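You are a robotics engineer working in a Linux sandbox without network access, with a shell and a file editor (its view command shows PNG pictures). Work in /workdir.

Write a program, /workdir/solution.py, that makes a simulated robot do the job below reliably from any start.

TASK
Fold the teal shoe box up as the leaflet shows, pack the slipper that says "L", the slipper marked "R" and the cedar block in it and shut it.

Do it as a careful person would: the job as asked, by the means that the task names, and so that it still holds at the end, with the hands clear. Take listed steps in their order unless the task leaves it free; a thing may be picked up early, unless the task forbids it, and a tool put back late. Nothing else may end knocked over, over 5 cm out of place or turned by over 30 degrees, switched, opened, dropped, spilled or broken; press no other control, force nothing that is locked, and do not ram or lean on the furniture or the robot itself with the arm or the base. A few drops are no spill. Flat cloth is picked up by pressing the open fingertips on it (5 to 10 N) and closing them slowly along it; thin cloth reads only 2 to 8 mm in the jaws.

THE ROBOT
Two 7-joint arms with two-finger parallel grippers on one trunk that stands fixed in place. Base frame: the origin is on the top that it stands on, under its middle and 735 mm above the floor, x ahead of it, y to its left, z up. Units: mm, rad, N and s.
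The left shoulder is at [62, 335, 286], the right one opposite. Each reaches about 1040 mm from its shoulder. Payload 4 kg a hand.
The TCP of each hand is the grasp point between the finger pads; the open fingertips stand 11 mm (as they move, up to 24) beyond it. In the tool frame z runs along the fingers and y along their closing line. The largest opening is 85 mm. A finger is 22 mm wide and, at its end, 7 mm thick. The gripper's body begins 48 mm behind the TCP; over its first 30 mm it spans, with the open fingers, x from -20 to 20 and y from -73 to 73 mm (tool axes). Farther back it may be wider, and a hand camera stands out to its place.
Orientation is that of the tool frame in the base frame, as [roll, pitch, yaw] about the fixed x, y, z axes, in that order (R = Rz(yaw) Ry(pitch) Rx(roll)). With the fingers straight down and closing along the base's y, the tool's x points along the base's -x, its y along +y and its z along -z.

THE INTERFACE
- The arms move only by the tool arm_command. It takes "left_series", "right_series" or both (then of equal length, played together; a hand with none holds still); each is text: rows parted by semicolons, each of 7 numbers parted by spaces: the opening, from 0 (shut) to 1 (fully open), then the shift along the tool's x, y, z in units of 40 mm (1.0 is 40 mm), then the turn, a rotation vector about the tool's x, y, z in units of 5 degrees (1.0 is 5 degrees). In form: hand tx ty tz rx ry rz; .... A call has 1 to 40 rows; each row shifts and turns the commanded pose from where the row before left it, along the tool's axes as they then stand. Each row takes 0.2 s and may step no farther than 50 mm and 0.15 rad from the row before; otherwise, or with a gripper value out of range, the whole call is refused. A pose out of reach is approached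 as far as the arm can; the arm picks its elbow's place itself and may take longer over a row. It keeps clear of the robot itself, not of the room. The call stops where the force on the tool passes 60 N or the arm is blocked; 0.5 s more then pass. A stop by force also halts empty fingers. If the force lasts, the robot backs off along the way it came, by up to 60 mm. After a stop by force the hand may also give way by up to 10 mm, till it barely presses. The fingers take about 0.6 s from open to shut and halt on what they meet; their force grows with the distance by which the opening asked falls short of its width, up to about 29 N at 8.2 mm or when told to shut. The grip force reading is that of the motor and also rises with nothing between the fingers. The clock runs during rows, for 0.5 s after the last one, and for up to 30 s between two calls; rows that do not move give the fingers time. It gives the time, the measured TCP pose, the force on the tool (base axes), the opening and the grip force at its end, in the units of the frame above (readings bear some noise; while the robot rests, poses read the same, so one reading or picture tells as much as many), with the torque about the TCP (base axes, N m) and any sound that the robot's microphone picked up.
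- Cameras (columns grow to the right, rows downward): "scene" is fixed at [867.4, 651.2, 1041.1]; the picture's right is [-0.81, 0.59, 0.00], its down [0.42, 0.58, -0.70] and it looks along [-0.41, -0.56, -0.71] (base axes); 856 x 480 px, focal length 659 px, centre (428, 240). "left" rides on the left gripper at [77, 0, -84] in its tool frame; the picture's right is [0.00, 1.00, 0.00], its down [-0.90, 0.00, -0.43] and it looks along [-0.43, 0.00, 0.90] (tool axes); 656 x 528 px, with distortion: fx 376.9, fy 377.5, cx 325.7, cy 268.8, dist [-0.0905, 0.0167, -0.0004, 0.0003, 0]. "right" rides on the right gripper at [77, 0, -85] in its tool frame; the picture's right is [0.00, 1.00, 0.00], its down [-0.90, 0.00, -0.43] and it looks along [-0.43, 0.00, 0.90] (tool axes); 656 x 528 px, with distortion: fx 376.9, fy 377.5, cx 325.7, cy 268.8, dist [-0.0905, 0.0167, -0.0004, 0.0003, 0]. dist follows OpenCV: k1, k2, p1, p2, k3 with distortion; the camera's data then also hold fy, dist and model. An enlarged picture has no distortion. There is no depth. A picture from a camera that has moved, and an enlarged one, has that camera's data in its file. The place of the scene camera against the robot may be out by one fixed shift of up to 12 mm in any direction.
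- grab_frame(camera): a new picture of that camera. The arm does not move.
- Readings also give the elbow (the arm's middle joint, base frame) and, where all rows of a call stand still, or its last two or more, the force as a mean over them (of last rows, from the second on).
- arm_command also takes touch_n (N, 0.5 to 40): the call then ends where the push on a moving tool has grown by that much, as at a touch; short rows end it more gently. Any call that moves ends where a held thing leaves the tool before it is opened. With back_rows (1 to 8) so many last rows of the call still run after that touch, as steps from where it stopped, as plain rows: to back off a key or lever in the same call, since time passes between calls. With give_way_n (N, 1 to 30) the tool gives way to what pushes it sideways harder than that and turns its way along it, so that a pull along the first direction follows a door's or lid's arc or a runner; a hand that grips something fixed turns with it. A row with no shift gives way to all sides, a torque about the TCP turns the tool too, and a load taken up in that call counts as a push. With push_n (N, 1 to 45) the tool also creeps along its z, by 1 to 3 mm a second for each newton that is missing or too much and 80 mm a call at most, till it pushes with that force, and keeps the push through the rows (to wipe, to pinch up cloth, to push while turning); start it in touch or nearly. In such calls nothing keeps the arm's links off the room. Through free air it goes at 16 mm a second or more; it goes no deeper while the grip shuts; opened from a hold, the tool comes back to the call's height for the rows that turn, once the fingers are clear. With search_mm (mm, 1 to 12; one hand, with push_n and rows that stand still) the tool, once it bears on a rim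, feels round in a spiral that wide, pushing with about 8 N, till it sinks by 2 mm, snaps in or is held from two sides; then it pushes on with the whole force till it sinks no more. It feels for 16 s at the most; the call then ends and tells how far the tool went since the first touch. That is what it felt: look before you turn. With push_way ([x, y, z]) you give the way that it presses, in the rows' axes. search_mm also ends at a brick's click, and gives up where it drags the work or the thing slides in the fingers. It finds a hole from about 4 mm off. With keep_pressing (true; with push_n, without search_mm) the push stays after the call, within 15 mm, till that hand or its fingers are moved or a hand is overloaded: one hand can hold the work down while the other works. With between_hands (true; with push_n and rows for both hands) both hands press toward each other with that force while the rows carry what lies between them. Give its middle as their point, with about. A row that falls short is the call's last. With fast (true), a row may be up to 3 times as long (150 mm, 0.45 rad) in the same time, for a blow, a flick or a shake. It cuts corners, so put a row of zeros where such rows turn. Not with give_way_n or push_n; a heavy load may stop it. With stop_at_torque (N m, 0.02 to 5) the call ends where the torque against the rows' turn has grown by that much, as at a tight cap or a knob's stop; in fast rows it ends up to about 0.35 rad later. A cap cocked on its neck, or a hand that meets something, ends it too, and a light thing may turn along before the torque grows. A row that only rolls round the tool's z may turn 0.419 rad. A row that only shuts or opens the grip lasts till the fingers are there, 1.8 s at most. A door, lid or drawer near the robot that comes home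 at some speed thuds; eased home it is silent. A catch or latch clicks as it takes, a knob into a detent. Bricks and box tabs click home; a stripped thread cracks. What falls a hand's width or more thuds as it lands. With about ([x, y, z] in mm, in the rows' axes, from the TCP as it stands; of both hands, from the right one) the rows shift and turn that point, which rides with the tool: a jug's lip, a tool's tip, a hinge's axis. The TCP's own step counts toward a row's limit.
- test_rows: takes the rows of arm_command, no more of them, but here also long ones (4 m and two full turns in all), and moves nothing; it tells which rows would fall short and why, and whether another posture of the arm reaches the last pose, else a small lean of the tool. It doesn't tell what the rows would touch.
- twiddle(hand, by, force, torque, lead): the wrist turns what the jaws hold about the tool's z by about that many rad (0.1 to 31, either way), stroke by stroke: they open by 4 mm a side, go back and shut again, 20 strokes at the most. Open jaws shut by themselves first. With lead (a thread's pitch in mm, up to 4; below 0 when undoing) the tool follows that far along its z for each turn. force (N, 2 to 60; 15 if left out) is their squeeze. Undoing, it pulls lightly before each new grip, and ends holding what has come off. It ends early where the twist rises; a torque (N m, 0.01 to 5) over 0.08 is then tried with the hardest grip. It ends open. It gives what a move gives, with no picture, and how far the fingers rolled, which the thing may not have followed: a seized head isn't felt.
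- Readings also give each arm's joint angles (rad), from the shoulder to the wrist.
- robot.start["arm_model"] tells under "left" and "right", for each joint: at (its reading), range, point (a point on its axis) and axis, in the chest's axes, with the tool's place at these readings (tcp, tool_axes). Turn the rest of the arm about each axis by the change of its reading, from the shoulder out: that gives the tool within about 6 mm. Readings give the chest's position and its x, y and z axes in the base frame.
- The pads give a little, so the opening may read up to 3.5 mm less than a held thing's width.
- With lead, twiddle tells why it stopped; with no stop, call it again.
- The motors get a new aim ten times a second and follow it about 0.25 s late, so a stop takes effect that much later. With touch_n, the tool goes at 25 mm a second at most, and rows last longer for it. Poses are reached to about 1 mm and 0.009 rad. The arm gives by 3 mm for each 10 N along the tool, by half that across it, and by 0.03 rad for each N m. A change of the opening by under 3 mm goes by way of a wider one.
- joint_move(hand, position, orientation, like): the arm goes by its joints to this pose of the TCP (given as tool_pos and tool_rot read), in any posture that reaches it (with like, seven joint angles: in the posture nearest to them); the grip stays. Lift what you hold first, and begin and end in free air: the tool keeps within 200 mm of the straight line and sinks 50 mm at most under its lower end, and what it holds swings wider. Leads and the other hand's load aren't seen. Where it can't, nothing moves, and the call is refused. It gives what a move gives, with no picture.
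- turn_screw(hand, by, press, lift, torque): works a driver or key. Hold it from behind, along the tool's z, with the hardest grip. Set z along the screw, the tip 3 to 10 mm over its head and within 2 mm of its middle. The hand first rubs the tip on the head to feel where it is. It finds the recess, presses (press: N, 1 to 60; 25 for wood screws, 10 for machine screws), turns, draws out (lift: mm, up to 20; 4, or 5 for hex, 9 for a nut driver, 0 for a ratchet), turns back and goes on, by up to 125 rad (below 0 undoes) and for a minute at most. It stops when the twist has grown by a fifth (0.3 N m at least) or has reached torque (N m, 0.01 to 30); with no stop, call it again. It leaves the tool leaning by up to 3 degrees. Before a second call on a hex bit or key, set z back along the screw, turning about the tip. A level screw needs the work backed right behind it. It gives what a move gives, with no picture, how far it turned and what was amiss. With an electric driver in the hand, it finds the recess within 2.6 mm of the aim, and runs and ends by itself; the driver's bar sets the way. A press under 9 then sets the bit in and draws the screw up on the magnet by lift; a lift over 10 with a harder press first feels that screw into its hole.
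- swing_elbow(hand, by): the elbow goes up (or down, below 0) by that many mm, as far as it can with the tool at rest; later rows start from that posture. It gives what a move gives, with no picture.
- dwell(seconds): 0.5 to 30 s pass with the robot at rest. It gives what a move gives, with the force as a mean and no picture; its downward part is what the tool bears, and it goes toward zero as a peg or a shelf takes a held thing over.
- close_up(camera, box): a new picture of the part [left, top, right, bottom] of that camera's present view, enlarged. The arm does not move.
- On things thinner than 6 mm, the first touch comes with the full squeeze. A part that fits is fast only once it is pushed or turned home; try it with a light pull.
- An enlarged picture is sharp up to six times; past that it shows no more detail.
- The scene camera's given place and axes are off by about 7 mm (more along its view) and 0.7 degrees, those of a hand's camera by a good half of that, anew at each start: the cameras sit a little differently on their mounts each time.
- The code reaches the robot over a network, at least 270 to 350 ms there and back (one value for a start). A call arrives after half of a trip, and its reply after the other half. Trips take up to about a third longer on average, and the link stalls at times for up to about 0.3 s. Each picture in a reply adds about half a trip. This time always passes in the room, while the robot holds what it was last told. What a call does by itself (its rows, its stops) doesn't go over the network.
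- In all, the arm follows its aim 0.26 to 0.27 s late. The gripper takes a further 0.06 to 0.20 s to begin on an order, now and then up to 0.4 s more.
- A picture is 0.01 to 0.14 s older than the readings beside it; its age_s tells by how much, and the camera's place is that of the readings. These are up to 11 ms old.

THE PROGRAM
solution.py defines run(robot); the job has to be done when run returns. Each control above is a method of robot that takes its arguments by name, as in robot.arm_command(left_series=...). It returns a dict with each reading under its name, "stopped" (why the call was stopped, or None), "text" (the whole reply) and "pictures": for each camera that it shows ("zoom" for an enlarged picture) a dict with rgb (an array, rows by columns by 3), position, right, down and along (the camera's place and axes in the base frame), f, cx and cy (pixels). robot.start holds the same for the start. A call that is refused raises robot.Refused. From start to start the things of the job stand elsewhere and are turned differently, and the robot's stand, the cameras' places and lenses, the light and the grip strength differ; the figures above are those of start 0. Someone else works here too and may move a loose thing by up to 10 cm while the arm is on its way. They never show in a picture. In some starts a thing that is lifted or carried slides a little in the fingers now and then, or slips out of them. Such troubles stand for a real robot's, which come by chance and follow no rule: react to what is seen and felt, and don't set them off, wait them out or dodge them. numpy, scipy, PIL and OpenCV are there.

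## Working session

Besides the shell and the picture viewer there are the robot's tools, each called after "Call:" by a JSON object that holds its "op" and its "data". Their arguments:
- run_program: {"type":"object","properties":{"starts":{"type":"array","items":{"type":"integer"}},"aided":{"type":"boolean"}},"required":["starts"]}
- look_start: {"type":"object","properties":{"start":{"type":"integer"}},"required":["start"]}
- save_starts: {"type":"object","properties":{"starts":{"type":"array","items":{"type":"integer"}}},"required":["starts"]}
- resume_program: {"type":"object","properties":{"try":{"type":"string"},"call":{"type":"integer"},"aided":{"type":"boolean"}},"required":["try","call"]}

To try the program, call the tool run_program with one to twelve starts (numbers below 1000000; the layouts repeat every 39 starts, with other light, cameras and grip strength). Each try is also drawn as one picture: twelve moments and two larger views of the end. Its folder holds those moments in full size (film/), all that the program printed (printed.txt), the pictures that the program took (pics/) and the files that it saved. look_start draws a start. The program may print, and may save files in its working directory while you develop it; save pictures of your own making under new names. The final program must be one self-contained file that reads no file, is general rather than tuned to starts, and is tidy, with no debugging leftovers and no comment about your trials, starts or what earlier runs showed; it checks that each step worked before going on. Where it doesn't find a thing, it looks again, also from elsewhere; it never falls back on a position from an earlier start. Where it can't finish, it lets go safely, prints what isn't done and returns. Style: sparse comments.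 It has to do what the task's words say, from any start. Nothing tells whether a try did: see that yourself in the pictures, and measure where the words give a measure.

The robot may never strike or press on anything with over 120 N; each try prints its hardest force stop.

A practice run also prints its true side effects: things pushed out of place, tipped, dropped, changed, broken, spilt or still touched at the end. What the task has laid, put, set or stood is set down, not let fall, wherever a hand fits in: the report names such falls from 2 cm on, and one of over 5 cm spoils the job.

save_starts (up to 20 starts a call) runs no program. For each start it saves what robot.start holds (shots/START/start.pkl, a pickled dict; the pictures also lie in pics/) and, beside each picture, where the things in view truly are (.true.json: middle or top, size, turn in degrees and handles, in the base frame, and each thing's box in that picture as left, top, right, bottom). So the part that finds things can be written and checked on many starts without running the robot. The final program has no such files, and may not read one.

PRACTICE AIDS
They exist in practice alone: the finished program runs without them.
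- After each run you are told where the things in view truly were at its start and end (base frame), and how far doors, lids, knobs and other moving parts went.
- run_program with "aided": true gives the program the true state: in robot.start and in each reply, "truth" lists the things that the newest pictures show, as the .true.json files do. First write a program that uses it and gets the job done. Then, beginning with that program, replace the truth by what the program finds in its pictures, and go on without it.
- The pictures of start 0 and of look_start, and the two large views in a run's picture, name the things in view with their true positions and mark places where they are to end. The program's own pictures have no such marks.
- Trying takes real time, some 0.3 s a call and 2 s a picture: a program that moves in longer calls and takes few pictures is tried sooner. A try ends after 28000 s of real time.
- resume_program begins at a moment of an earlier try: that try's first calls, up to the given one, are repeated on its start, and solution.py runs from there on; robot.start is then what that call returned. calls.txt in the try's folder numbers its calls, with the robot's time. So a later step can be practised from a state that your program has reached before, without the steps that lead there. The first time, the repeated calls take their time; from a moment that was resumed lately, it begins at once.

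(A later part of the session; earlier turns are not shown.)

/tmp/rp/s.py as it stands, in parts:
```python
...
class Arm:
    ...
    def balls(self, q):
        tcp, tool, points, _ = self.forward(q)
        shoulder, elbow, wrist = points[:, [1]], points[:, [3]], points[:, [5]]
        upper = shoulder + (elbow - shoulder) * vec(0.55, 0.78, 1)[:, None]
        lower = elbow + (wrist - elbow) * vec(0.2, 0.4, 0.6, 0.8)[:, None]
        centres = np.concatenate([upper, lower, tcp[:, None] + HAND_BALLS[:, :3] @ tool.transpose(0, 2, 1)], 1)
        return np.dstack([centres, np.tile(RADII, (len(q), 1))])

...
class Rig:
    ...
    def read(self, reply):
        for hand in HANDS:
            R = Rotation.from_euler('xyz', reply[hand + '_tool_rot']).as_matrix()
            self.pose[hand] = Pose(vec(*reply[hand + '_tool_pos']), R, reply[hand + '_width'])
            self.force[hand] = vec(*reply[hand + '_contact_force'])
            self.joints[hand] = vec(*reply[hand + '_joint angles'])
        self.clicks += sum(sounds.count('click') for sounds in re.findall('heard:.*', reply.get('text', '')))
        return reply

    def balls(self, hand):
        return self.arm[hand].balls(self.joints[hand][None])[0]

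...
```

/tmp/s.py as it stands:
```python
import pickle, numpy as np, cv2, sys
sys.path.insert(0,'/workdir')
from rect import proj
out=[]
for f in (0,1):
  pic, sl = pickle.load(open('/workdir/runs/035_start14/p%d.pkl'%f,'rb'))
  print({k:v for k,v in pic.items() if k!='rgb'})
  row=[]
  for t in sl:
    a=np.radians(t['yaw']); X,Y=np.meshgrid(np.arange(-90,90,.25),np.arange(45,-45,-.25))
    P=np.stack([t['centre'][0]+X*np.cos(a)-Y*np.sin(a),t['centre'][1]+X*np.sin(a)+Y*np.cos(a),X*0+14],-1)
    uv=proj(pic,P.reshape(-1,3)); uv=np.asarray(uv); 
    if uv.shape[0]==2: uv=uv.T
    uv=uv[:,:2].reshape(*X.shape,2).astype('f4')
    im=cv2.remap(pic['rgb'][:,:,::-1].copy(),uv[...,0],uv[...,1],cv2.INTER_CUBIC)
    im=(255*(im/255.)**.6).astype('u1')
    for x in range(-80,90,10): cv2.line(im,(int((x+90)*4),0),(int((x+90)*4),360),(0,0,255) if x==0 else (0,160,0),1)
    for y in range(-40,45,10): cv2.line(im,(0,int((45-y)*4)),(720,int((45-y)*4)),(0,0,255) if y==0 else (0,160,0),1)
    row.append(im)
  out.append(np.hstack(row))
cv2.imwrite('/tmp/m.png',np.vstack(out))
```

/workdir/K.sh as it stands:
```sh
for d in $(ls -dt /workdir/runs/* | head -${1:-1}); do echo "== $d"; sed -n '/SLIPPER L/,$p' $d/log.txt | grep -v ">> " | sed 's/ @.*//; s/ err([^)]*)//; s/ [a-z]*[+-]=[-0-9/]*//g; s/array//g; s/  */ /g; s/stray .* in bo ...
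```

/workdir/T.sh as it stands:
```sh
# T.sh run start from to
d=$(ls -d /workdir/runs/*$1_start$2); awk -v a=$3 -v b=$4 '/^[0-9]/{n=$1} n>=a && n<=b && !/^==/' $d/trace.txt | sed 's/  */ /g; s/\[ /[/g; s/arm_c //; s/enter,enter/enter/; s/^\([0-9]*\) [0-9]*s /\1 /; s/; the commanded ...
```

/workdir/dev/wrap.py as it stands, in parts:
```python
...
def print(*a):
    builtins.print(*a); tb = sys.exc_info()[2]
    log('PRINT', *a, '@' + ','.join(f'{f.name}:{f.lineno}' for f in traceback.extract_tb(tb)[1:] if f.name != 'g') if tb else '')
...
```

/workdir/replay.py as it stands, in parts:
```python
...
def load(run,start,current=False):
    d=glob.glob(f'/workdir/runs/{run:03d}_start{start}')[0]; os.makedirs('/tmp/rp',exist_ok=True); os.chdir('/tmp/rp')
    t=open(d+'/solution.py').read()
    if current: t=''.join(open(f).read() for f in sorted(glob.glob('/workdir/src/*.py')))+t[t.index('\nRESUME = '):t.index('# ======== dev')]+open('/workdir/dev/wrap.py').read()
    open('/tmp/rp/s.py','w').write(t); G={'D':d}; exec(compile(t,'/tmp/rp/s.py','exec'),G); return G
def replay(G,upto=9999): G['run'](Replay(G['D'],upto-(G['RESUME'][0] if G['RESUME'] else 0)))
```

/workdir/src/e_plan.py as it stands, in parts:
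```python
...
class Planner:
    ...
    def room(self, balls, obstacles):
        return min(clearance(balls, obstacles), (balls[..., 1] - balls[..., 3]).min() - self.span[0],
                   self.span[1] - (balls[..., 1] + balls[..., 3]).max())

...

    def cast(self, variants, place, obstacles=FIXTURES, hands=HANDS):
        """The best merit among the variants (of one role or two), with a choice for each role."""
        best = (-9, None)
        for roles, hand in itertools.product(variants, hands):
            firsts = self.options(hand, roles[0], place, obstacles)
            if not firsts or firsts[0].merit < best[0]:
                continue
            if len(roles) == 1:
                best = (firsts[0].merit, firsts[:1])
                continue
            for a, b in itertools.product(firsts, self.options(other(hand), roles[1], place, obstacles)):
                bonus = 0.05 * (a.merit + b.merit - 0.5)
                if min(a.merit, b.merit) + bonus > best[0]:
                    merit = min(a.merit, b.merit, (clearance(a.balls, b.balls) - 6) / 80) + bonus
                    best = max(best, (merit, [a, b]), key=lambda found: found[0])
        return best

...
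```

```bash
cd /workdir && sh T.sh 068 60 230 262; ls runs/068_start60 runs/068_start60/pics | head -120
```

```text
231 act,pick,enter,park,enter,travel l [-156.8 503. 340.6] g85.2 F[-0.1 0.2 -0.1] 
232 act,pick,enter,travel r [-261.8 300.1 167.9] g85.2 F[1.1 -0.6 0.2] 
234 act,pick,lower r [-267.7 325.3 66.7] g85.2 F[0.2 -0.2 -0.1] 
235 act,pick,lower r [-268.9 336.6 22.6] g85.2 F[-0.4 0.1 0.9] {'touch_n': 8} 
 support 6469 of 6675
237 act,pick,grip r [-269.4 338.3 15.9] g62.5 F[-0.8 -0.8 0. ] 
238 act r [-119.9 306.9 85.7] g0.0 F[2.4 -2. 0.2] ['stopped in row 10 (right hand): the held thing left the tool
239 withdraw,grip l [-156.6 502.8 340.6] g85.2 F[0.3 0.7 -0.3] 
240 withdraw l [-156.6 502.8 340.6] g85.2 F[0.2 0.2 -0.1] 
241 withdraw r [-119.6 294.4 170.9] g0.0 F[1.3 -0.6 0.1] 
 enter [('left', (80, 25), 0.28), ('right', (-65, 15), 0.29)]
242 review,inspect,enter,travel r [19.7 -123.5 400.3] g85.3 F[1.2 1.2 0. ] 
243 review,inspect,enter,travel l [-8.5 181.9 374. ] g85.2 F[-0.2 -0.3 -0.2] 
244 joint review,inspect,enter,arrive,jump r [18.6 -124.9 402.2] g85.3 F[-0.1 0.7 1. ] 
 refined (380,-197,-19.7) moved 1.4 share 0.97
 enter [('left', (70.30764012083971, 0), 0.3)]
247 review,seek,find_stray,look,enter,travel l [-0.7 138.7 322.5] g85.2 F[0.5 0.2 0.1] 
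 enter [('right', (-19.692359879160293, 0), 0.3)]
 enter [('left', (400, 0, 0), 0.29)]
249 review,seek,find_stray,look,enter,park,enter,travel l [-159.1 503.7 338.9] g85.2 F[-0.7 0.3 -0.3] 
250 review,seek,find_stray,look,enter,travel r [34.4 105.1 321. ] g85.3 F[0.1 0. -0.5] 
 enter [('left', (250.30764012083972, 0), 0.3)]
 enter [('right', (400, 150, 0), 0.3)]
252 review,seek,find_stray,look,enter,park,enter,travel r [114.2 -259.1 339.6] g85.3 F[0.5 -0. 0.2] 
253 review,seek,find_stray,look,enter,travel l [0.2 70.4 321. ] g85.2 F[-0.3 -0.4 -0.5] 
 enter [('left', (0, 15), 0.29)]
255 review,seek,find_stray,roam,look,enter,travel l [-143.3 346.5 287.5] g85.2 F[0.6 0.2 -1. ] 
 enter [('right', (0, 180, 0), 0.27)]
 enter [('left', (400, 0, 0), 0.29)]
257 act,pick,enter,park,enter,travel l [-159.2 504.3 340.9] g85.2 F[-0.2 -0.2 0.4] 
258 act,pick,enter,travel r [-235.9 345.6 170.4] g85.3 F[0.9 0.2 0.6] 
259 act,pick,lower r [-234.6 345.8 121.4] g77.2 F[-0.1 -0. -0.2] 
260 act,pick,lower r [-235.2 346.4 36.6] g77.4 F[-0.5 -0.6 2.6] {'touch_n': 8} ["stopped in row 9 (right hand): touch
261 withdraw,grip l [-159. 503.8 340.7] g85.2 F[-0.9 -0.5 0. ] 
262 withdraw l [-159. 503.8 340.7] g85.2 F[-0.2 0.5 -0.3] 
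runs/068_start60:
calls.txt
film
film.png
log.txt
pics
printed.txt
rec.pkl
snaps.pkl
solution.py
trace.txt
v014_things.jpg
v040_look.jpg
v064_look.jpg
v082_look.jpg
v097_look.jpg
v112_look.jpg
v126_look.jpg
v143_look.jpg
v160_look.jpg
v172_look.jpg
v227_look.jpg
v230_look.jpg
v246_look.jpg
v256_stray.jpg
v269_look.jpg
v279_stray.jpg
v292_look.jpg
v302_stray.jpg
v315_look.jpg
v325_stray.jpg
v338_look.jpg
v348_stray.jpg
v361_look.jpg
v371_stray.jpg
v384_look.jpg
v394_stray.jpg

runs/068_start60/pics:
000_left.json
000_left.png
000_right.json
000_right.png
000_scene.json
000_scene.png
001_left.json
001_left.png
002_right.json
002_right.png
003_scene.json
003_scene.png
007_left.json
007_left.png
010_left.json
010_left.png
013_right.json
013_right.png
016_right.json
016_right.png
019_left.json
019_left.png
023_right.json
023_right.png
024_left.json
024_left.png
054_left.json
054_left.png
055_right.json
055_right.png
058_right.json
058_right.png
059_left.json
059_left.png
084_left.json
084_left.png
086_right.json
086_right.png
094_left.json
094_left.png
095_right.json
095_right.png
107_left.json
107_left.png
108_right.json
108_right.png
111_left.json
111_left.png
112_right.json
112_right.png
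125_left.json
125_left.png
126_right.json
126_right.png
128_right.json
128_right.png
129_left.json
129_left.png
142_left.json
142_left.png
143_right.json
143_right.png
145_left.json
145_left.png
146_right.json
146_right.png
158_left.json
158_left.png
159_right.json
159_right.png
161_left.json
161_left.png
162_right.json
162_right.png
177_left.json
177_left.png
178_right.json
178_right.png
180_right.json
180_right.png
181_left.json
```

```bash
cd /workdir && for s in 75 114 96 45 61; do echo "== $s"; sed -n '/SLIPPER L/,$p' runs/068_start$s/log.txt | sed 's/ err([^)]*)//; s/ [a-z]*[+-]=[-0-9/]*//g; s/array//g; s/  */ /g' | cut -c1-190; done
```

```text
== 75
#301 736s SLIPPER L 
#316 look s0.96 (374,121,-6.8) front=85/88 back=86/86 in 4187 0
#316 SHIFT to (305,105,5.0)
#327 look s0.98 (304,105,4.7) in 4299 0
#327 789s SLIPPER R 
#337 >> act stopped in row 20 (left hand): the held thing left the tool; the commanded pose is now the measured one
#337 PRINT slipper R: it slipped out of the fingers @act:1637
#342 >> review,inspect,enter,enter,travel stopped in row 7 (right hand): the force on the tool passed its limit at 61 N (the readings are from after the stop) (hand on the other arm); the co
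#347 look s0.98 (304,105,4.8) in 4320 0
#356 stray R(246,-259,5.3) e(-1,-1,-2) k(257,-445,-167.7) e(-1,1,-0) in box [ -87.7 -357.8 8. ] tilt 0 [(([-33. , 1.5, 20. ]), 0), (([ -88.3, -359.1, 25. ]), 0)]
#356 855s SLIPPER R 1
#371 look s0.97 (304,105,4.7) in 9392 0
#380 stray R(328,107,92.9) e(-1,1,0) k(257,-445,-167.7) e(-1,1,-0) in box [23.7 -0.2 1.3] tilt 1 [(([-36.1, 0.9, 20. ]), 0), (([22.9, -0.9, 20. ]), 0)]
#380 920s CEDAR BLOCK 
#397 look s0.98 (304,105,4.8) in 8930 1342
#397 955s TUCK FLAP 
#414 look s0.97 (305,106,4.7) flap=33/33
#414 SHIFT to (315,0,-0.0)
#426 look s0.97 (316,-2,0.1) front=87/90
#426 1009s SHUTTING THE LID 
#467 look s0.93 (316,-1,-0.1) lid=93/95 flap=88/84
#467 PRINT The box is folded, packed and shut. 
#467 end 1103s cpu 30
== 114
#270 646s SLIPPER L 
#286 look s0.95 (375,130,-5.1) back=86/85 in 4394 0
#286 SHIFT to (315,105,-5.0)
#297 look s0.91 (311,105,-5.1) front=85/89 in 4340 0
#297 708s SLIPPER R 
#305 >> act stopped in row 7 (left hand): the held thing left the tool; the commanded pose is now the measured one
#305 PRINT slipper R: it slipped out of the fingers @act:1637
#314 look s0.91 (311,105,-5.0) in 4375 0
#323 stray R(195,-318,-82.9) e(2,1,-1) k(257,-446,-166.5) e(-2,-1,-1) in box [ -78.3 -431.4 8. ] tilt 0 [(([-35.1, 0.3, 20. ]), 0), (([ -77.2, -433.1, 25. ]), 0)]
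#323 765s SLIPPER R 1
#330 >> act stopped in row 7 (left hand): the held thing left the tool; the commanded pose is now the measured one
#330 PRINT slipper R: it slipped out of the fingers @act:1637
#339 look s0.94 (311,105,-5.0) in 4393 0
#348 stray R(197,-330,-84.4) e(2,0,-2) k(257,-446,-166.5) e(-2,-1,-1) in box [ -75.5 -442.5 8. ] tilt 0 [(([-35.5, 0.3, 20. ]), 0), (([ -74.8, -443.9, 25. ]), 0)]
#348 823s SLIPPER R 2
#351 REFUSED joint_move act,pick,enter,enter,arrive,jump it found no way there; nothing moved
#351 PRINT slipper R: the left hand cannot get to its place @act:1630,pick:1652,enter:851,enter:791,arrive:756
#360 look s0.92 (311,105,-5.0) in 4371 0
#369 stray R(197,-329,-84.4) e(2,1,-2) k(257,-446,-166.5) e(-2,-1,-1) in box [ -75.5 -442.3 8. ] tilt 0 [(([-35.4, 0.2, 20. ]), 0), (([ -74.5, -443.9, 25. ]), 0)]
#369 872s SLIPPER R 3
#384 look s0.93 (311,105,-5.0) in 9636 0
#393 stray R(336,106,84.6) e(-2,1,0) k(257,-446,-166.5) e(-2,-1,-1) in box [24.3 3.7 0.3] tilt 1 [(([-37.5, -1.1, 20. ]), 0), (([23.5, 2.2, 20. ]), 0)]
#393 936s CEDAR BLOCK 
#410 look s0.93 (312,105,-5.0) in 9025 1374
#410 972s TUCK FLAP 
#427 look s0.93 (311,107,-4.9) lid=2/2 flap=34/34
#427 1003s SHUTTING THE LID 
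#468 look s0.82 (311,107,-5.3) back=86/88 lid=93/94 flap=88/86
#468 PRINT The box is folded, packed and shut. 
#468 end 1096s cpu 30
== 96
#220 532s SLIPPER L 
#235 look s0.96 (354,-123,4.9) in 4152 0
#235 565s SLIPPER R 
#253 look s0.97 (354,-123,4.9) in 9227 0
#253 606s CEDAR BLOCK 
#268 look s0.96 (354,-123,4.9) in 8096 1513
#268 638s TUCK FLAP 
#285 look s0.98 (354,-123,4.6) flap=34/34
#285 671s SHUTTING THE LID 
#296 REFUSED joint_move act,steer,enter,arrive,jump it found no way there; nothing moved
#296 PRINT shutting the lid: the left hand cannot get to its place @act:1822,steer:1847,enter:791,arrive:756
#307 look s0.91 (349,-124,3.5) lid=25/24
#307 715s SHUTTING THE LID 1
#348 look s0.98 (352,-125,3.4) lid=93/96 flap=88/84
#348 PRINT The box is folded, packed and shut. 
#348 end 808s cpu 21
== 45
#231 527s SLIPPER L 
#246 look s0.90 (342,92,-8.9) back=86/85 in 4115 0
#246 558s SLIPPER R 
#263 look s0.95 (342,92,-8.9) in 9366 0
#263 599s CEDAR BLOCK 
#269 PRINT cedar block: it is not between the fingers @act:1630,pick:1665
#276 look s0.95 (342,92,-8.8) in 9429 0
#279 things k(195,557,-147.8) e(-2,1,180)
#279 629s CEDAR BLOCK 1
#296 look s0.96 (342,92,-8.8) in 8024 1438
#305 stray k(308,55,-100.4) e(2,2,1) in box [-28.2 -42.6 11.2] tilt 2 [(([-26.8, -45. , 19. ]), 0)]
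#305 686s TUCK FLAP 
#323 look s0.94 (342,93,-8.6) flap=33/33
#323 SHIFT to (335,-60,5.0)
#335 look s0.92 (333,-60,4.9)
#335 748s SHUTTING THE LID 
#379 look s0.85 (332,-59,5.4) back=86/89 lid=93/93 flap=88/86
#379 PRINT The box is folded, packed and shut. 
#379 end 846s cpu 31
== 61
#220 508s SLIPPER L 
#237 look s0.95 (344,89,-9.9) front=86/90 in 4175 0
#237 550s SLIPPER R 
#252 look s0.93 (343,89,-9.9) in 9440 0
#252 585s CEDAR BLOCK 
#260 PRINT cedar block: it is not between the fingers @act:1630,pick:1665
#268 look s0.95 (343,89,-9.9) in 9487 0
#271 things k(62,537,-70.2) e(-0,2,-180)
#271 625s CEDAR BLOCK 1
#286 look s0.94 (343,89,-9.8) in 8271 1465
#295 stray k(311,55,-101.8) e(2,1,-178) in box [-26.3 -39. 12.7] tilt 1 [(([-25.6, -41.2, 19. ]), 0)]
#295 676s TUCK FLAP 
#315 look s0.96 (344,89,-9.8) flap=34/33
#315 SHIFT to (335,-60,5.0)
#327 look s0.93 (332,-62,4.8)
#327 748s SHUTTING THE LID 
#371 look s0.93 (331,-63,3.8) back=86/88 lid=93/94 flap=88/85
#371 PRINT The box is folded, packed and shut. 
#371 end 848s cpu 28
```

```bash
cd /workdir && sh T.sh 068 75 328 348; echo; sh T.sh 068 114 298 353; echo; sh T.sh 068 96 285 308; grep "things" runs/068_start45/log.txt runs/068_start61/log.txt
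```

```text
328 act,pick,enter,park,enter,travel r [-62.9 -683.7 339.8] g85.1 F[0.1 -0.6 -0.2] 
329 act,pick,enter,travel l [19.3 127.2 402.2] g85.1 F[0.3 -0. -1.4] 
330 joint act,pick,enter,travel,jump l [-143.6 -408.2 329.2] g85.1 F[0.1 0.1 0.8] 
331 act,pick,enter,travel l [-143.3 -408.6 168.4] g85.1 F[-0.2 0. 0. ] 
333 act,pick,lower l [-142.5 -435.8 65.1] g85.1 F[0.6 0.8 -1. ] 
334 act,pick,lower l [-142.1 -446.1 22.6] g85.1 F[0.2 -0.5 0. ] {'touch_n': 8} 
 support 6577 of 6928
336 act,pick,grip l [-142.1 -448. 16. ] g62.4 F[-0.5 1.1 -0.1] 
337 act l [-17.9 -327.5 93.4] g0.2 F[1. 0.5 0.1] ['stopped in row 20 (left hand): the held thing left the tool
338 withdraw l [-23.4 -338. 170.2] g0.2 F[-0.3 0. -0.5] 
339 withdraw,grip r [-62.3 -682.7 339.8] g85.1 F[-1. 0.1 -0.3] 
340 withdraw r [-62.3 -682.7 339.8] g85.1 F[-0.1 -0.2 -0.6] 
 enter [('left', (65, 15), 0.29), ('right', (-65, 25), 0.29)]
341 review,inspect,enter,travel r [35. -166.4 372.3] g85.1 F[0.2 -0.4 -0.4] 
342 review,inspect,enter,travel l [-13.5 -213.8 259.2] g85.2 F[2.7 1.2 -0.6] ['stopped in row 7 (right hand): the force on the tool passed its limit at 61 N (the readings are from after the stop) (han
343 joint review,inspect,enter,arrive,jump l [18.2 124.8 402.6] g85.2 F[0.2 0.2 0.1] 
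344 joint review,inspect,enter,arrive,jump r [37.8 -168.6 373.1] g81.4 F[-0.3 0.1 -0.6] 
345 review,inspect,enter,arrive,grip r [38.2 -168.9 374. ] g84.9 F[0.6 -0.3 -0.2] 
 refined (304,105,4.8) moved 0.5 share 0.98
 enter [('left', (94.78209596807564, 0), 0.3)]
348 review,seek,find_stray,look,enter,travel l [0.1 -71.6 320.8] g85.2 F[0.1 1.1 -0.6] 
 enter [('right', (4.782095968075637, 0), 0.3)]
 enter [('left', (400, 0, 90), 0.29)]

298 act,pick,enter,park,enter,travel r [139.3 -576.8 339.4] g85.1 F[-0.1 1.5 0.3] 
299 act,pick,enter,travel l [-80.3 -426.7 165.7] g85.4 F[0.1 0.4 0.1] 
301 act,pick,lower l [-75.2 -450.2 65. ] g85.4 F[-1. 0. -0.7] 
302 act,pick,lower l [-72.1 -464.7 22.3] g85.4 F[-0.3 -0.2 0.4] {'touch_n': 8} 
 support 6451 of 6771
304 act,pick,grip l [-71.8 -466.7 16.2] g62.5 F[-0.6 1.4 2.1] 
305 act l [-52.3 -440.4 73.2] g0.0 F[-0.1 0.8 -0.4] ['stopped in row 7 (left hand): the held thing left the tool
306 withdraw l [-59.6 -432.2 169.5] g0.0 F[-0.5 0.2 -0.6] 
307 withdraw,grip r [139.2 -576.7 339.4] g85.1 F[-0.1 -0.2 0. ] 
308 withdraw r [139.3 -576.8 339.4] g85.1 F[0.3 0.4 0.4] 
 enter [('left', (65, 25), 0.29), ('right', (-65, 25), 0.29)]
 enter [('right', (330, 0, 0), 0.17)]
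309 review,inspect,enter,park,enter,travel r [56.3 -430.3 340. ] g85.1 F[-0.5 -0.4 0.5] 
310 review,inspect,enter,travel l [37.6 169.4 375.2] g85.4 F[0.1 0.4 0.7] 
311 review,inspect,enter,travel r [40. -169.2 374.5] g85.1 F[0.4 -0.5 -0.2] 
312 joint review,inspect,enter,arrive,jump l [38.5 168.4 373.9] g85.4 F[-0.2 -0.4 0.6] 
 refined (311,105,-5.0) moved 0.4 share 0.91
 enter [('left', (84.95680122393426, 0), 0.29)]
315 review,seek,find_stray,look,enter,travel l [-1.4 -71.1 321.9] g85.4 F[-0.2 0.5 -0.8] 
 enter [('right', (-5.043198776065736, 0), 0.3)]
 enter [('left', (400, 0, 90), 0.29)]
317 review,seek,find_stray,look,enter,park,enter,travel l [67.9 230.1 338.9] g85.4 F[0.2 -0.4 0.2] 
318 review,seek,find_stray,look,enter,travel r [36.3 -105.1 323.4] g85.1 F[0.2 0.9 0.1] 
 enter [('right', (264.95680122393424, 0), 0.29)]
320 review,seek,find_stray,look,enter,travel r [0.7 -139.2 320.6] g85.1 F[0.4 -0.5 -0.8] 
 enter [('right', (0, 0), 0.29)]
322 review,seek,find_stray,roam,look,enter,travel r [-28.4 -425.9 311.7] g85.1 F[-0.6 0.3 0.5] 
 enter [('left', (-15, 0, 0), 0.21)]
 enter [('right', (400, 150, 0), 0.2)]
324 act,pick,enter,park,enter,travel r [139.4 -575.6 339.1] g85.1 F[0.3 0.3 0.4] 
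325 act,pick,enter,travel l [-79.8 -424.5 167.8] g85.4 F[1.2 -0.2 1.1] 
326 act,pick,lower l [-76.1 -437.8 121.7] g77.2 F[-0.5 -0.1 0.2] 
327 act,pick,lower l [-70. -466.1 19.5] g77.2 F[0.4 -0.5 0.8] {'touch_n': 8} 
 support 5924 of 6339
329 act,pick,grip l [-69.8 -467.4 16. ] g62.3 F[-0.2 0.8 2.6] 
330 act l [-51.9 -440.3 73.8] g0.0 F[0.2 -0.4 -1.2] ['stopped in row 7 (left hand): the held thing left the tool
331 withdraw l [-58.3 -431.6 170.6] g0.0 F[0.3 0.6 0. ] 
332 withdraw,grip r [139.3 -575.3 339.1] g85.1 F[-0.6 0. 0.1] 
333 withdraw r [139.3 -575.3 339.1] g85.1 F[0.4 0.3 0. ] 
 enter [('left', (65, 25), 0.29), ('right', (-65, 25), 0.29)]
 enter [('right', (330, 0, 0), 0.2)]
334 review,inspect,enter,park,enter,travel r [56.3 -429.7 339.6] g85.1 F[-0.1 0.2 0.8] 
335 review,inspect,enter,travel l [36.1 169.2 370.9] g85.3 F[-0.1 0.2 -0.6] 
336 review,inspect,enter,travel r [37.7 -168.2 372.7] g85.1 F[-0.5 -0.5 -0.9] 
337 joint review,inspect,enter,arrive,jump l [39.2 169.2 373.7] g85.3 F[-0.7 -1. -0.5] 
 refined (311,105,-5.0) moved 0.4 share 0.94
 enter [('left', (84.9776071401013, 0), 0.29)]
340 review,seek,find_stray,look,enter,travel l [-0.6 -70.7 320.6] g85.3 F[-0. -0.7 0.4] 
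 enter [('right', (-5.0223928598987015, 0), 0.3)]
 enter [('left', (400, 0, 90), 0.29)]
342 review,seek,find_stray,look,enter,park,enter,travel l [68.8 232.8 341.2] g85.3 F[-0.3 -1. 0.8] 
343 review,seek,find_stray,look,enter,travel r [33.9 -105.3 320.1] g85.1 F[0.1 -0.2 0.8] 
 enter [('right', (264.9776071401013, 0), 0.29)]
345 review,seek,find_stray,look,enter,travel r [0.1 -140.1 320.7] g85.1 F[-0.3 -0.1 -0.3] 
 enter [('right', (0, 0), 0.29)]
347 review,seek,find_stray,roam,look,enter,travel r [-27. -427.6 310.9] g85.1 F[0.4 -0.4 0.6] 
 enter [('left', (-15, 0, 0), 0.21)]
 enter [('right', (400, 150, 0), 0.13)]
349 act,pick,enter,park,enter,travel r [140.3 -575.5 339.3] g85.1 F[0.1 0.6 0.5] 
350 act,pick,enter,travel l [-70.3 -412.7 174.9] g85.3 F[0.4 -0.2 0.3] 
352 withdraw,grip l [-70.3 -412.5 175.3] g85.3 F[0.1 -1. -0.1] 
353 withdraw l [-70.9 -411.5 178.3] g85.3 F[-0.2 0.3 0.3] 

286 act,steer,stage,enter l [-90.1 156.2 224.5] g50.3 F[0.3 0.3 0.6] r [-86. -161.1 229.5] g49.9 F[-0.1 0.1 0.7] 
 refined (355,-124,4.8) moved 2.2 share 0.75
289 act,steer,do l [-83.8 145.4 177.9] g50.3 F[-0.3 0.2 -0.1] r [-84.1 -146.6 180.9] g49.9 F[-0.6 -0.7 -0.1] 
290 act,steer,pinch,grip l [-83.7 144.4 174.4] g2.7 F[-0.7 -0.3 0.7] r [-83.5 -145.5 177.4] g2.7 F[-0.1 0.2 0.3] 
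291 act,steer,do l [-36.6 94.9 177.8] g3.1 F[0.2 0.2 0.5] r [-37.5 -93.3 179.6] g3.1 F[1.5 2.7 8.7] 
292 act,steer,do l [26.6 97. 112.4] g3.1 F[-1.2 -0.8 -2.3] r [24.4 -95.7 112.9] g3.1 F[0.4 1.3 4.9] 
293 act,steer,grip l [27.3 96.4 112.2] g16.1 F[0.4 -0.2 0.2] 
294 act,steer,do l [65.6 176.3 226.3] g16.1 F[-0.2 0.3 -0.6] 
 enter [('left', (20, -90), 0.28)]
295 act,steer,enter,travel l [35.9 36.2 260.6] g60.3 F[-0.2 -0.2 -0.5] 
297 withdraw,grip l [38.3 36.4 266.5] g80.4 F[-0.6 -1. -0.4] 
298 withdraw l [38.3 36.4 266.5] g80.4 F[-0.2 0.3 -0.1] 
299 withdraw,grip r [24. -96.1 110.4] g23.0 F[0.7 0.3 0.5] 
300 withdraw r [55.8 -97. 131.1] g23.0 F[-0.3 0.4 0.4] 
 enter [('left', (65, 25), 0.29), ('right', (-65, 25), 0.3)]
301 review,inspect,enter,travel l [37.5 169.6 373.9] g85.2 F[0.4 -0.1 0.2] 
302 review,inspect,enter,travel r [56. -96.3 136.1] g23.0 F[0.1 -0.9 0.1] 
303 joint review,inspect,enter,travel,jump r [35.8 -164. 361.8] g23.0 F[-0. -0.4 -0.3] 
304 review,inspect,enter,travel r [39.2 -169.5 373.9] g85.4 F[-0.1 0.1 0.5] 
305 joint review,inspect,enter,arrive,jump l [38.1 168.8 374.1] g85.2 F[-0.5 -0.5 -0.4] 
 refined (349,-124,3.5) moved 6.4 share 0.91
 enter [('left', 0, 0.1), ('right', 0, 0.14)]
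308 act,steer,stage,enter l [22.8 128.8 198. ] g50.2 F[0.4 -0. -0.6] r [24.4 -131.8 201.2] g50.7 F[-0.1 -0.2 -0.1] 
 refined (351,-124,3.5) moved 1.9 share 0.82
runs/068_start45/log.txt:#16 things L(227,494,133.8) e(-1,-1,1) R(295,559,134.1) e(-0,-1,-2) k(165,624,-132.3) e(-2,2,-180)
runs/068_start45/log.txt:#279 things k(195,557,-147.8) e(-2,1,180)
runs/068_start61/log.txt:#18 things L(150,546,-167.4) e(-1,-2,0) R(132,640,-169.8) e(1,0,-0) k(7,566,-74.3) e(0,2,-180)
runs/068_start61/log.txt:#271 things k(62,537,-70.2) e(-0,2,-180)
```

View /workdir/runs/068_start60/v256_stray.jpg

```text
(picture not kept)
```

```bash
cd /workdir && cat replay.py; cat dev/wrap.py | head -120; cat dev/drop.py dev/d1.py
```

```text
"""exec this, then G=load(run,start[,current=True]); patch G; replay(G, upto)"""
import os
os.environ['OMP_NUM_THREADS']=os.environ['OPENBLAS_NUM_THREADS']='1'
import pickle,glob,cv2,numpy as np
class Replay:
    class Refused(Exception): pass
    def __init__(s,d,upto=9999):
        s.rec=pickle.load(open(d+'/rec.pkl','rb')); s.start=s.rec[0][2]; s.i=0; s.upto=upto
        n=sum(r[0] in('grab_frame','close_up') for r in s.rec)
        fs=sorted(glob.glob(d+'/pics/*.png'),key=lambda f:int(os.path.basename(f).split('_')[0]))[-n:]
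        s.pic=dict(zip([i for i,r in enumerate(s.rec) if r[0] in('grab_frame','close_up')],fs))
    def get(s,i):
        n,k,r=s.rec[i]
        if i in s.pic:
            for p in r['pictures'].values(): p['rgb']=cv2.imread(s.pic[i])[:,:,::-1]
        return n,k,r
    def __getattr__(s,name):
        def call(**kw):
            s.i+=1
            if s.i>s.upto or s.i>=len(s.rec): raise StopIteration
            n,k,r=s.get(s.i); assert n==name,(s.i,n,name)
            if isinstance(r,str): raise s.Refused(r)
            return r
        return call
def load(run,start,current=False):
    d=glob.glob(f'/workdir/runs/{run:03d}_start{start}')[0]; os.makedirs('/tmp/rp',exist_ok=True); os.chdir('/tmp/rp')
    t=open(d+'/solution.py').read()
    if current: t=''.join(open(f).read() for f in sorted(glob.glob('/workdir/src/*.py')))+t[t.index('\nRESUME = '):t.index('# ======== dev')]+open('/workdir/dev/wrap.py').read()
    open('/tmp/rp/s.py','w').write(t); G={'D':d}; exec(compile(t,'/tmp/rp/s.py','exec'),G); return G
def replay(G,upto=9999): G['run'](Replay(G['D'],upto-(G['RESUME'][0] if G['RESUME'] else 0)))


# ======== development wrapper
import builtins, time, pickle, base64, traceback, sys
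np.set_printoptions(precision=1, suppress=True, linewidth=200)
_log = open('log.txt', 'w'); _tr = open('trace.txt', 'w')
def trace(*a): builtins.print(*a, file=_tr, flush=True)
def log(*a): builtins.print(f'#{spy.calls}', *a, file=_log, flush=True); trace('==', *a)
def print(*a):
    builtins.print(*a); tb = sys.exc_info()[2]
    log('PRINT', *a, '@' + ','.join(f'{f.name}:{f.lineno}' for f in traceback.extract_tb(tb)[1:] if f.name != 'g') if tb else '')
def abbr(k): return k if isinstance(k, str) else ''.join(w[0] for w in k[0].split()) + '+-'[k[1] < 0]
TN = {'front wall': 'front', 'back wall': 'back', 'lid': 'lid', 'tuck flap': 'flap', 'flap': 'flap', 'lid flap': 'flap'}
for _w, _s in (('right', 1), ('left', -1)):
    for _a, _b in (('front ear', 'front ear'), ('back ear', 'back ear'), ('outer wall', 'outer'), ('wall top', 'top'), ('inner wall', 'inner'), ('wing', 'wing'), ('lid wing', 'wing'), ('dust flap', 'wing')):
        TN[f'{_w} {_a}'] = (_b, _s)
class Spy:
    def __init__(s, robot):
        s.r = robot; s.Refused = robot.Refused; s.calls = RESUME[0] if RESUME else 0; s.rec = []; s.ang = {}; s.box = None; s.things = []; s.n = 0; s.clock = 0
        s.start = dict(robot.start)
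        if 'left_tool_pos' not in s.start: s.start.update(robot.dwell(seconds=0.5)); s.calls += 1
        if RESUME: s.start.update(pickle.loads(base64.b64decode(RESUME[1]))['start'])
        s.note(s.start); s.rec.append(('start', {}, s.lean(s.start)))
    def lean(s, r):
        return {**r, 'pictures': {k: {**p, 'rgb': None} for k, p in (r.get('pictures') or {}).items()}}
    def note(s, r):
        s.clock = r.get('clock', s.clock)
        for t in r.get('truth') or []:
            n = t['name'].replace('teal shoe box', '').strip()
            if n == '': s.box = Place(*t['centre'][:2], t['yaw'] - 90); s.tilt = t['tilt']
            elif 'now' in t: s.ang[TN.get(n, n)] = t['now']
            elif n in ('slipper', 'cedar block'): s.things = [o for o in s.things if o['name'] != n or np.linalg.norm(vec(*o['centre']) - t['centre']) > 20] + [t]
    def __getattr__(s, name):
        def call(**kw):
            where = ','.join(f.name for f in traceback.extract_stack()[:-1] if f.filename == run.__code__.co_filename and f.name not in ('run', 'carry_out', 'play', 'move', 'g', '<listcomp>', '<module>'))
            try: r = getattr(s.r, name)(**kw)
            except s.Refused as e:
                s.calls += 1; s.rec.append((name, kw, str(e))); log('REFUSED', name, where, str(e)[:150]); raise
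            s.calls += 1; s.note(r); s.rec.append((name, kw, s.lean(r)))
            if name not in ('grab_frame', 'close_up'):
                ex = [l for l in r['text'].split('\n') if l and not re.match('(left|right)[_ ]|chest|clock|stops so|hardest press', l)]
                b = B.box if B and B.box else WORLD; out = []
                for h in HANDS:
                    if h + '_series' in kw or kw.get('hand') == h:
                        p = Pose(vec(*r[h + '_tool_pos']), Rotation.from_euler('xyz', r[h + '_tool_rot']).as_matrix(), r[h + '_width'])
                        out.append(f"{h[0]} {b.local(tip_of(p))} g{p.gap:.1f} F{vec(*r[h + '_contact_force']) @ b.R}")
                trace(s.calls, '%.0fs' % s.clock, name[:5], where, *out, {k: v for k, v in kw.items() if k in ('push_n', 'touch_n')} or '', ex or '')
                if ex and not ('touch_n' in kw and len(ex) == 1 and 'heard' not in ex[0]) and not ('push_n' in kw and not r['stopped'] and 'heard' not in ' '.join(ex)): log('>>', where, ' | '.join(ex)[:170])
            return r
        return call
def hook(cls, name, after=None, before=None):
    f = getattr(cls, name)
    def g(self, *a, **k):
        if before: before(self, *a, **k)
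        out = f(self, *a, **k)
        if after: after(self, out, *a, **k)
        return out
    setattr(cls, name, g)
def pl(p): return '(%.0f,%.0f,%.1f)' % (*p.c[:2], p.angle)
def keep_rgb(v, out, picture, *a):
    rgb = picture['rgb']
    if picture.get('dist') is not None: rgb = cv2.undistort(np.uint8(rgb), np.vstack([np.c_[np.diag(v.focal), v.centre], EZ]), vec(*picture['dist']))
    v.bgr = np.ascontiguousarray(np.uint8(rgb)[:, :, ::-1]); VIEWS.append(v); del VIEWS[:-8]
def overlay(name, views, b):
    ims = []
    for v in views:
        im = v.bgr.copy(); im[v.open == 0] //= 2
        for f in b.faces() + [f for n, p in b.things.items() for f in p(THINGS[n].faces)]:
            cv2.polylines(im, [np.int32(np.clip(v.pixels(f), -5000, 5000) * 8)], True, (0, 0, 255), 1, cv2.LINE_AA, 3)
        ims.append(cv2.resize(im, (656, 528)))
    cv2.imwrite('v%03d_%s.jpg' % (spy.calls, name), np.hstack(ims))
SHOWN = {}
def state_text(b):
    out = [pl(b.box)]
    if spy.box: out.append('err(%.1f,%.1f,%.1f)' % (*spy.box.local(b.box.c)[:2], wrap(b.box.angle - spy.box.angle)) + (f' TILT{spy.tilt}' if spy.tilt else ''))
    for k in PANELS:
        e, t = round(b.angles.get(k, 0)), round(spy.ang.get(k, 0))
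        o = SHOWN.get(k, (0, 0))
        if abs(e - o[0]) > 3 or abs(t - o[1]) > 1: out.append(f'{abbr(k)}={e}' + (f'/{t}' if spy.box else '')); SHOWN[k] = e, t
    return ' '.join(out)
def snapshot(tag):
    b = B
    st = dict(start={k: spy.start[k] for k in ('arm_model',)}, bench={k: v for k, v in b.__dict__.items() if k not in ('rig', 'eyes', 'planner', 'views')}, errors=b.eyes.errors, planner={k: v for k, v in b.planner.__dict__.items() if k != 'rig'},
              aim={h: tuple(p) for h, p in b.rig.aim.items()}, unsure=b.rig.unsure, clicks=b.rig.clicks, steps=[{k: v for k, v in s.__dict__.items() if k in ('tried', 'locked', 'bent', 'toes', 'seated')} for s in STEPS])
    enc = lambda v: ('P', *v.c[:2], v.angle, v.c[2]) if isinstance(v, Place) else tuple(map(enc, v)) if isinstance(v, tuple) else {k: enc(x) for k, x in v.items()} if isinstance(v, dict) else v
    st['bench'] = enc(st['bench']); SNAPS[spy.calls] = base64.b64encode(pickle.dumps(st, 2)).decode()
def restore(b):
    st = pickle.loads(base64.b64decode(RESUME[1]))
    dec = lambda v: (Place(*v[1:]) if isinstance(v[0], str) else tuple(map(dec, v))) if isinstance(v, tuple) else {k: dec(x) for k, x in v.items()} if isinstance(v, dict) else v
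    b.__dict__.update(dec(st['bench'])); b.eyes.errors.update(st['errors']); b.planner.__dict__.update(st['planner']); b.rig.aim = {h: Pose(*p) for h, p in st['aim'].items()}; b.rig.unsure = st['unsure']; b.rig.clicks = st['clicks']
    for s, d in zip(STEPS[::-1], st['steps'][::-1]):
        for k, v in d.items():
            setattr(s, k, v)
    b.packed = b.packed if isinstance(b.packed, dict) else {n: Place(-31, 0, 90) for n in b.packed}
VIEWS, STEPS, SNAPS, B, SH = [], [], {}, None, [0]
hook(View, '__init__', keep_rgb)
hook(Step, '__init__', lambda s, *a: STEPS.append(s))
hook(Bench, '__init__', lambda b, *a: globals().update(B=b))
hook(Bench, 'refined', lambda b, out, views, place, *a: (SH.append(out[2]), trace('   refined', pl(out[0]), 'moved %.1f share %.2f' % (out[0].apart(place), out[2]))))
def inspected(b, views, *a, **k): log('  look s%.2f' % SH[-1], state_text(b), *(['in %d %d' % (b.contents('black'), b.contents('cedar'))] if 'back' in b.fixed and b.angles.get('flap', 0) < 20 else [])); overlay('look', VIEWS[-2:] if not views else views, b); snapshot('look')
hook(Bench, 'inspect', inspected)
hook(View, 'support', lambda v, out, c, faces: c != 'teal' and sys._getframe(2).f_code.co_name == 'pick' and trace('   support %.0f of %.0f' % (out, (v.draw(faces) & v.open).sum() * v.grain ** 2)))
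hook(Eyes, 'calibrate', lambda e, out, *a: log('calibrated s%.2f' % out[1], e.errors['left'], e.errors['right']))
def things_text(b):
    out = []
    for n, p in b.things.items():
        T = [t for t in spy.things if t['name'] == n[:len(t['name'])]]
        t = min(T, key=lambda t: np.linalg.norm(t['centre'] - p.c)) if T else None
        out.append(f'{n[-1]}{pl(p)}' + (' e(%.0f,%.0f,%.0f)' % (*p.local(vec(*t['centre']))[:2], wrap(t['yaw'] - p.angle)) if t else ''))
    return ' '.join(out)
hook(Bench, 'find_things', lambda b, *a: (log('things', things_text(b)), overlay('things', VIEWS[-1:], b)))
hook(Bench, 'find_stray', lambda b, o, n: (log('stray', things_text(b), 'in box', b.box.local(b.things[n].c), 'tilt %.0f' % np.degrees(np.arccos(min(1, b.things[n].R[2, 2]))), [(b.box.local(vec(*t['centre'])), t['tilt']) for t in spy.things[-3:] if t['name'] in n]), overlay('stray', VIEWS[-4:], b)))
hook(Turn, 'review', lambda s, *a: (log('turned', state_text(B)), snapshot('t')))
hook(Bench, 'survey', lambda b, *a: (log('survey', state_text(b)), snapshot('survey')))
hook(Bench, 'feel_edge', lambda b, *a: (log('edge %.0f' % b.edge), snapshot('edge')))
hook(Bench, 'shift', None, lambda b, places: log('SHIFT to', pl(places[-1])))
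hook(Planner, 'enter', None, lambda p, cs, *a, **k: trace('   enter', [(c.hand, c.key, round(float(c.merit), 2)) for c in cs or []]))
for _c in [c for c in list(globals().values()) if isinstance(c, type) and issubclass(c, Step) and 'act' in c.__dict__]:
    hook(_c, 'act', None, lambda s: log('%.0fs' % spy.clock, s.name.upper(), s.tried or ''))
if RESUME:

_mv = Rig.move
def _move(rig, hand, *path, **o):
    if DROPS and o.get('carrying') and o.get('step') == 30 and len(path) == 5:
        y = DROPS.pop(0)
        if y is not None:
            P = densify([rig.aim[hand], *path], 3, 0.05); k = min(range(len(P) // 3, len(P)), key=lambda i: abs(abs(B.box.local(P[i].p)[1]) - y))
            _mv(rig, hand, *P[:k + 1][::-5][::-1], **o); rig.grip(85, hand); log('DROPPED at', y)
            _mv(rig, hand, moved(rig.aim[hand], 70 * EZ)); rig.grip(0, hand); return 'the held thing left the tool'
    return _mv(rig, hand, *path, **o)
Rig.move = _move
def _stop(s): raise StopIteration
DROPS=[0,None,0,None,0]
```

```bash
cd /workdir && sed -n '120,200p' dev/wrap.py; cat > /tmp/a.py <<'E'
exec(open('/workdir/replay.py').read())
for st,upto in ((96,296),(114,351)):
    G=load(68,st)
    P=G['Planner']; f=P.arrive
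    def g(self,choice,pose,f=f,G=G):
        r=self.rig;h=choice.hand
        if G['spy'].calls>=upto-1:
            print('dp',pose.p-r.pose[h].p,'rot',np.round(G['rotvec'](r.pose[h].R.T@pose.R)*100),'q',np.round(r.joints[h]*100),'want',np.round(choice.posture*100),np.round(r.arm[h].range.T*100),'clear',G['clearance'](r.balls(h),r.balls(G['other'](h))),G['clearance'](r.balls(h),G['FIXTURES']))
            print(G['spy'].rec[-1][2]['text']); print(G['spy'].rec[-1][1]); print(G['spy'].rec[-2][2][h+'_joint angles'])
        return f(self,choice,pose)
    P.arrive=g
    try: replay(G,upto)
    except StopIteration: pass
E
python3 /tmp/a.py
```

```text
if RESUME:
    Bench.survey = lambda b: (restore(b), b.inspect())
    _fe = Bench.feel_edge; Bench.feel_edge = lambda b: b.edge or _fe(b)
_run = run
def run(robot):
    global spy
    spy = Spy(robot); t = time.process_time()
    try: _run(spy)
    except StopIteration: pass
    except Exception: log(traceback.format_exc(limit=-4))
    finally:
        log('end %.0fs cpu %.0f' % (spy.clock, time.process_time() - t))
        pickle.dump(spy.rec, open('rec.pkl', 'wb'), 2); pickle.dump(SNAPS, open('snaps.pkl', 'wb'), 2)
dp [ -1.8 -11.3  -0.6] rot [-0.  0.  4.] q [ 58.  78. -41.  91.  -1. 170.  55.] want [ 56.  81. -53.  87.   8. 171.  52.] [[-305. -220. -305.    3. -305. -204. -305.]
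 [ 305.  220.  305.  253.  305.  204.  305.]] clear 23.32500095439454 123.57633483050012
clock: 695.9
left_tool_pos: [392.8, -83.9, 278.2]
left_tool_rot: [2.796, 0.014, -1.458]
left_contact_force: [-0.2, -0.2, -0.5]
left_ft_torque: [0.02, -0.01, -0.03]
left_width: 60.3
left_grasp_force: 0.0
left_joint angles: [0.583, 0.777, -0.407, 0.906, -0.007, 1.7, 0.545]
left_elbow: [308.2, 172.0, 583.5]
left hand out of reach, approached as far as the arm can: row 13 (row 13: the arm would meet the other arm; short by 11.0 mm and 0.035 rad)
right_tool_pos: [406.0, -215.6, 125.2]
right_tool_rot: [-3.121, 1.016, 0.112]
right_contact_force: [0.6, 0.8, 4.1]
right_ft_torque: [-0.03, 0.27, -0.16]
right_width: 3.1
right_grasp_force: 25.5
right_joint angles: [0.262, 1.093, 0.093, 1.133, -0.168, 1.936, -0.047]
right_elbow: [420.8, -238.5, 476.9]
left joints allow a turn about the tool's z of: [0.0, 0.0]
chest position: [0.1, 0.0, 285.8]
chest axes: [[1.0, -0.0001, 0.0], [0.0001, 1.0, 0.0], [0.0, 0.0, 1.0]]
{'left_series': '0.18824 -0.07571 0.00000 -0.32795 0.00000 0.00000 0.00000; 0.70588 -0.03605 -0.16970 -0.02140 0.02267 -0.10757 1.55265; 0.70588 -0.05885 -0.16330 -0.02063 0.02267 -0.10757 1.55265; 0.70588 -0.08056 -0.15388 -0.01966 0.02267 -0.10757 1.55265; 0.70588 -0.10079 -0.14162 -0.01851 0.02267 -0.10757 1.55265; 0.70588 0.10628 0.30511 -0.01783 -0.08023 -0.07294 1.49300; 0.70588 0.14492 0.28884 -0.01655 -0.08023 -0.07294 1.49300; 0.70588 0.18112 0.26768 -0.01564 -0.08023 -0.07294 1.49300; 0.70588 0.21427 0.24199 -0.01511 -0.08023 -0.07294 1.49300; 0.70588 0.65435 0.47444 -0.01394 -0.15944 0.02388 1.41004; 0.70588 0.70766 0.39068 -0.00649 -0.15944 0.02388 1.41004; 0.70588 0.75027 0.30092 -0.00015 -0.15944 0.02388 1.41004; 0.70588 0.78153 0.20652 0.00498 -0.15944 0.02388 1.41004; 0.70588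 0.00000 0.00000 0.00000 -0.00000 0.00000 -0.00000'}
[0.541, 0.499, -0.031, 1.408, -0.126, 1.419, -0.606]
shutting the lid: the left hand cannot get to its place
slipper R: it slipped out of the fingers
slipper R: it slipped out of the fingers
dp [ -7.9 -25.   -7.9] rot [-4.  2. 10.] q [119.  75. -31. 122.  27.  97. -16.] want [117.  81. -37. 115.  30.  97.  -6.] [[-305. -220. -305.    3. -305. -204. -305.]
 [ 305.  220.  305.  253.  305.  204.  305.]] clear 111.88100790746734 36.01331432097493
clock: 833.5
left_tool_pos: [204.6, -297.8, 185.6]
left_tool_rot: [-3.133, -0.243, -1.365]
left_contact_force: [0.4, -0.2, 0.3]
left_ft_torque: [-0.01, 0.02, 0.03]
left_width: 85.3
left_grasp_force: 0.2
left_joint angles: [1.187, 0.747, -0.309, 1.218, 0.271, 0.97, -0.157]
left_elbow: [172.9, 69.2, 596.3]
left hand out of reach, approached as far as the arm can: row 25 (row 25: the arm would meet the other arm; short by 28.0 mm and 0.105 rad)
right_tool_pos: [400.6, -480.8, 350.4]
right_tool_rot: [3.14, -0.002, 0.002]
right_contact_force: [0.4, 0.4, -0.2]
right_ft_torque: [0.0, 0.04, 0.02]
right_width: 85.1
right_grasp_force: 0.1
right_joint angles: [1.655, -0.41, 1.66, 1.59, 0.41, 1.515, -0.01]
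right_elbow: [85.1, -489.3, 673.0]
left joints allow a turn about the tool's z of: [0.349, -3.491]
chest position: [0.1, -0.0, 285.8]
chest axes: [[1.0, 0.0, 0.0], [0.0, 1.0, 0.0], [0.0, 0.0, 1.0]]
{'left_series': '1.00000 0.00000 0.00000 0.00000 0.00000 0.00000 0.00000; 1.00000 -0.68016 -0.21183 0.18100 -0.11776 0.29323 1.49677; 1.00000 -0.70645 -0.12290 0.16151 -0.11776 0.29323 1.49677; 1.00000 -0.72041 -0.03114 0.14243 -0.11776 0.29323 1.49677; 1.00000 -0.72182 0.06182 0.12411 -0.11776 0.29323 1.49677; 1.00000 -0.71065 0.15433 0.10687 -0.12471 0.18737 1.51036; 1.00000 -0.68594 0.24539 0.09761 -0.12471 0.18737 1.51036; 1.00000 -0.64933 0.33249 0.08983 -0.12471 0.18737 1.51036; 1.00000 -0.60148 0.41410 0.08366 -0.12471 0.18737 1.51036; 1.00000 -0.54322 0.48876 0.07920 -0.17981 0.11411 1.49096; 1.00000 -0.47610 0.55390 0.08231 -0.17981 0.11411 1.49096; 1.00000 -0.40114 0.60972 0.08708 -0.17981 0.11411 1.49096; 1.00000 -0.31962 0.65526 0.09343 -0.17981 0.11411 1.49096; 1.00000 -0.23297 0.68973 0.10124 -0.26214 0.08526 1.44269; 1.00000 -0.14548 0.71110 0.11588 -0.26214 0.08526 1.44269; 1.00000 -0.05613 0.72098 0.13153 -0.26214 0.08526 1.44269; 1.00000 0.03361 0.71919 0.14794 -0.26214 0.08526 1.44269; 1.00000 0.12227 0.70578 0.16484 -0.34800 0.10685 1.36718; 1.00000 0.20346 0.68097 0.18744 -0.34800 0.10685 1.36718; 1.00000 0.28087 0.64600 0.20988 -0.34800 0.10685 1.36718; 1.00000 0.35331 0.60141 0.23180 -0.34800 0.10685 1.36718; 1.00000 0.41970 0.54787 0.25289 -0.41311 0.17424 1.26685; 1.00000 0.47303 0.48887 0.27839 -0.41311 0.17424 1.26685; 1.00000 0.51910 0.42349 0.30241 -0.41311 0.17424 1.26685; 1.00000 0.55727 0.35261 0.32460 -0.41311 0.17424 1.26685; 1.00000 0.00000 0.00000 0.00000 -0.00000 0.00000 -0.00000'}
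[0.553, 0.063, 0.604, 1.658, -0.035, 1.431, -1.517]
slipper R: the left hand cannot get to its place
```

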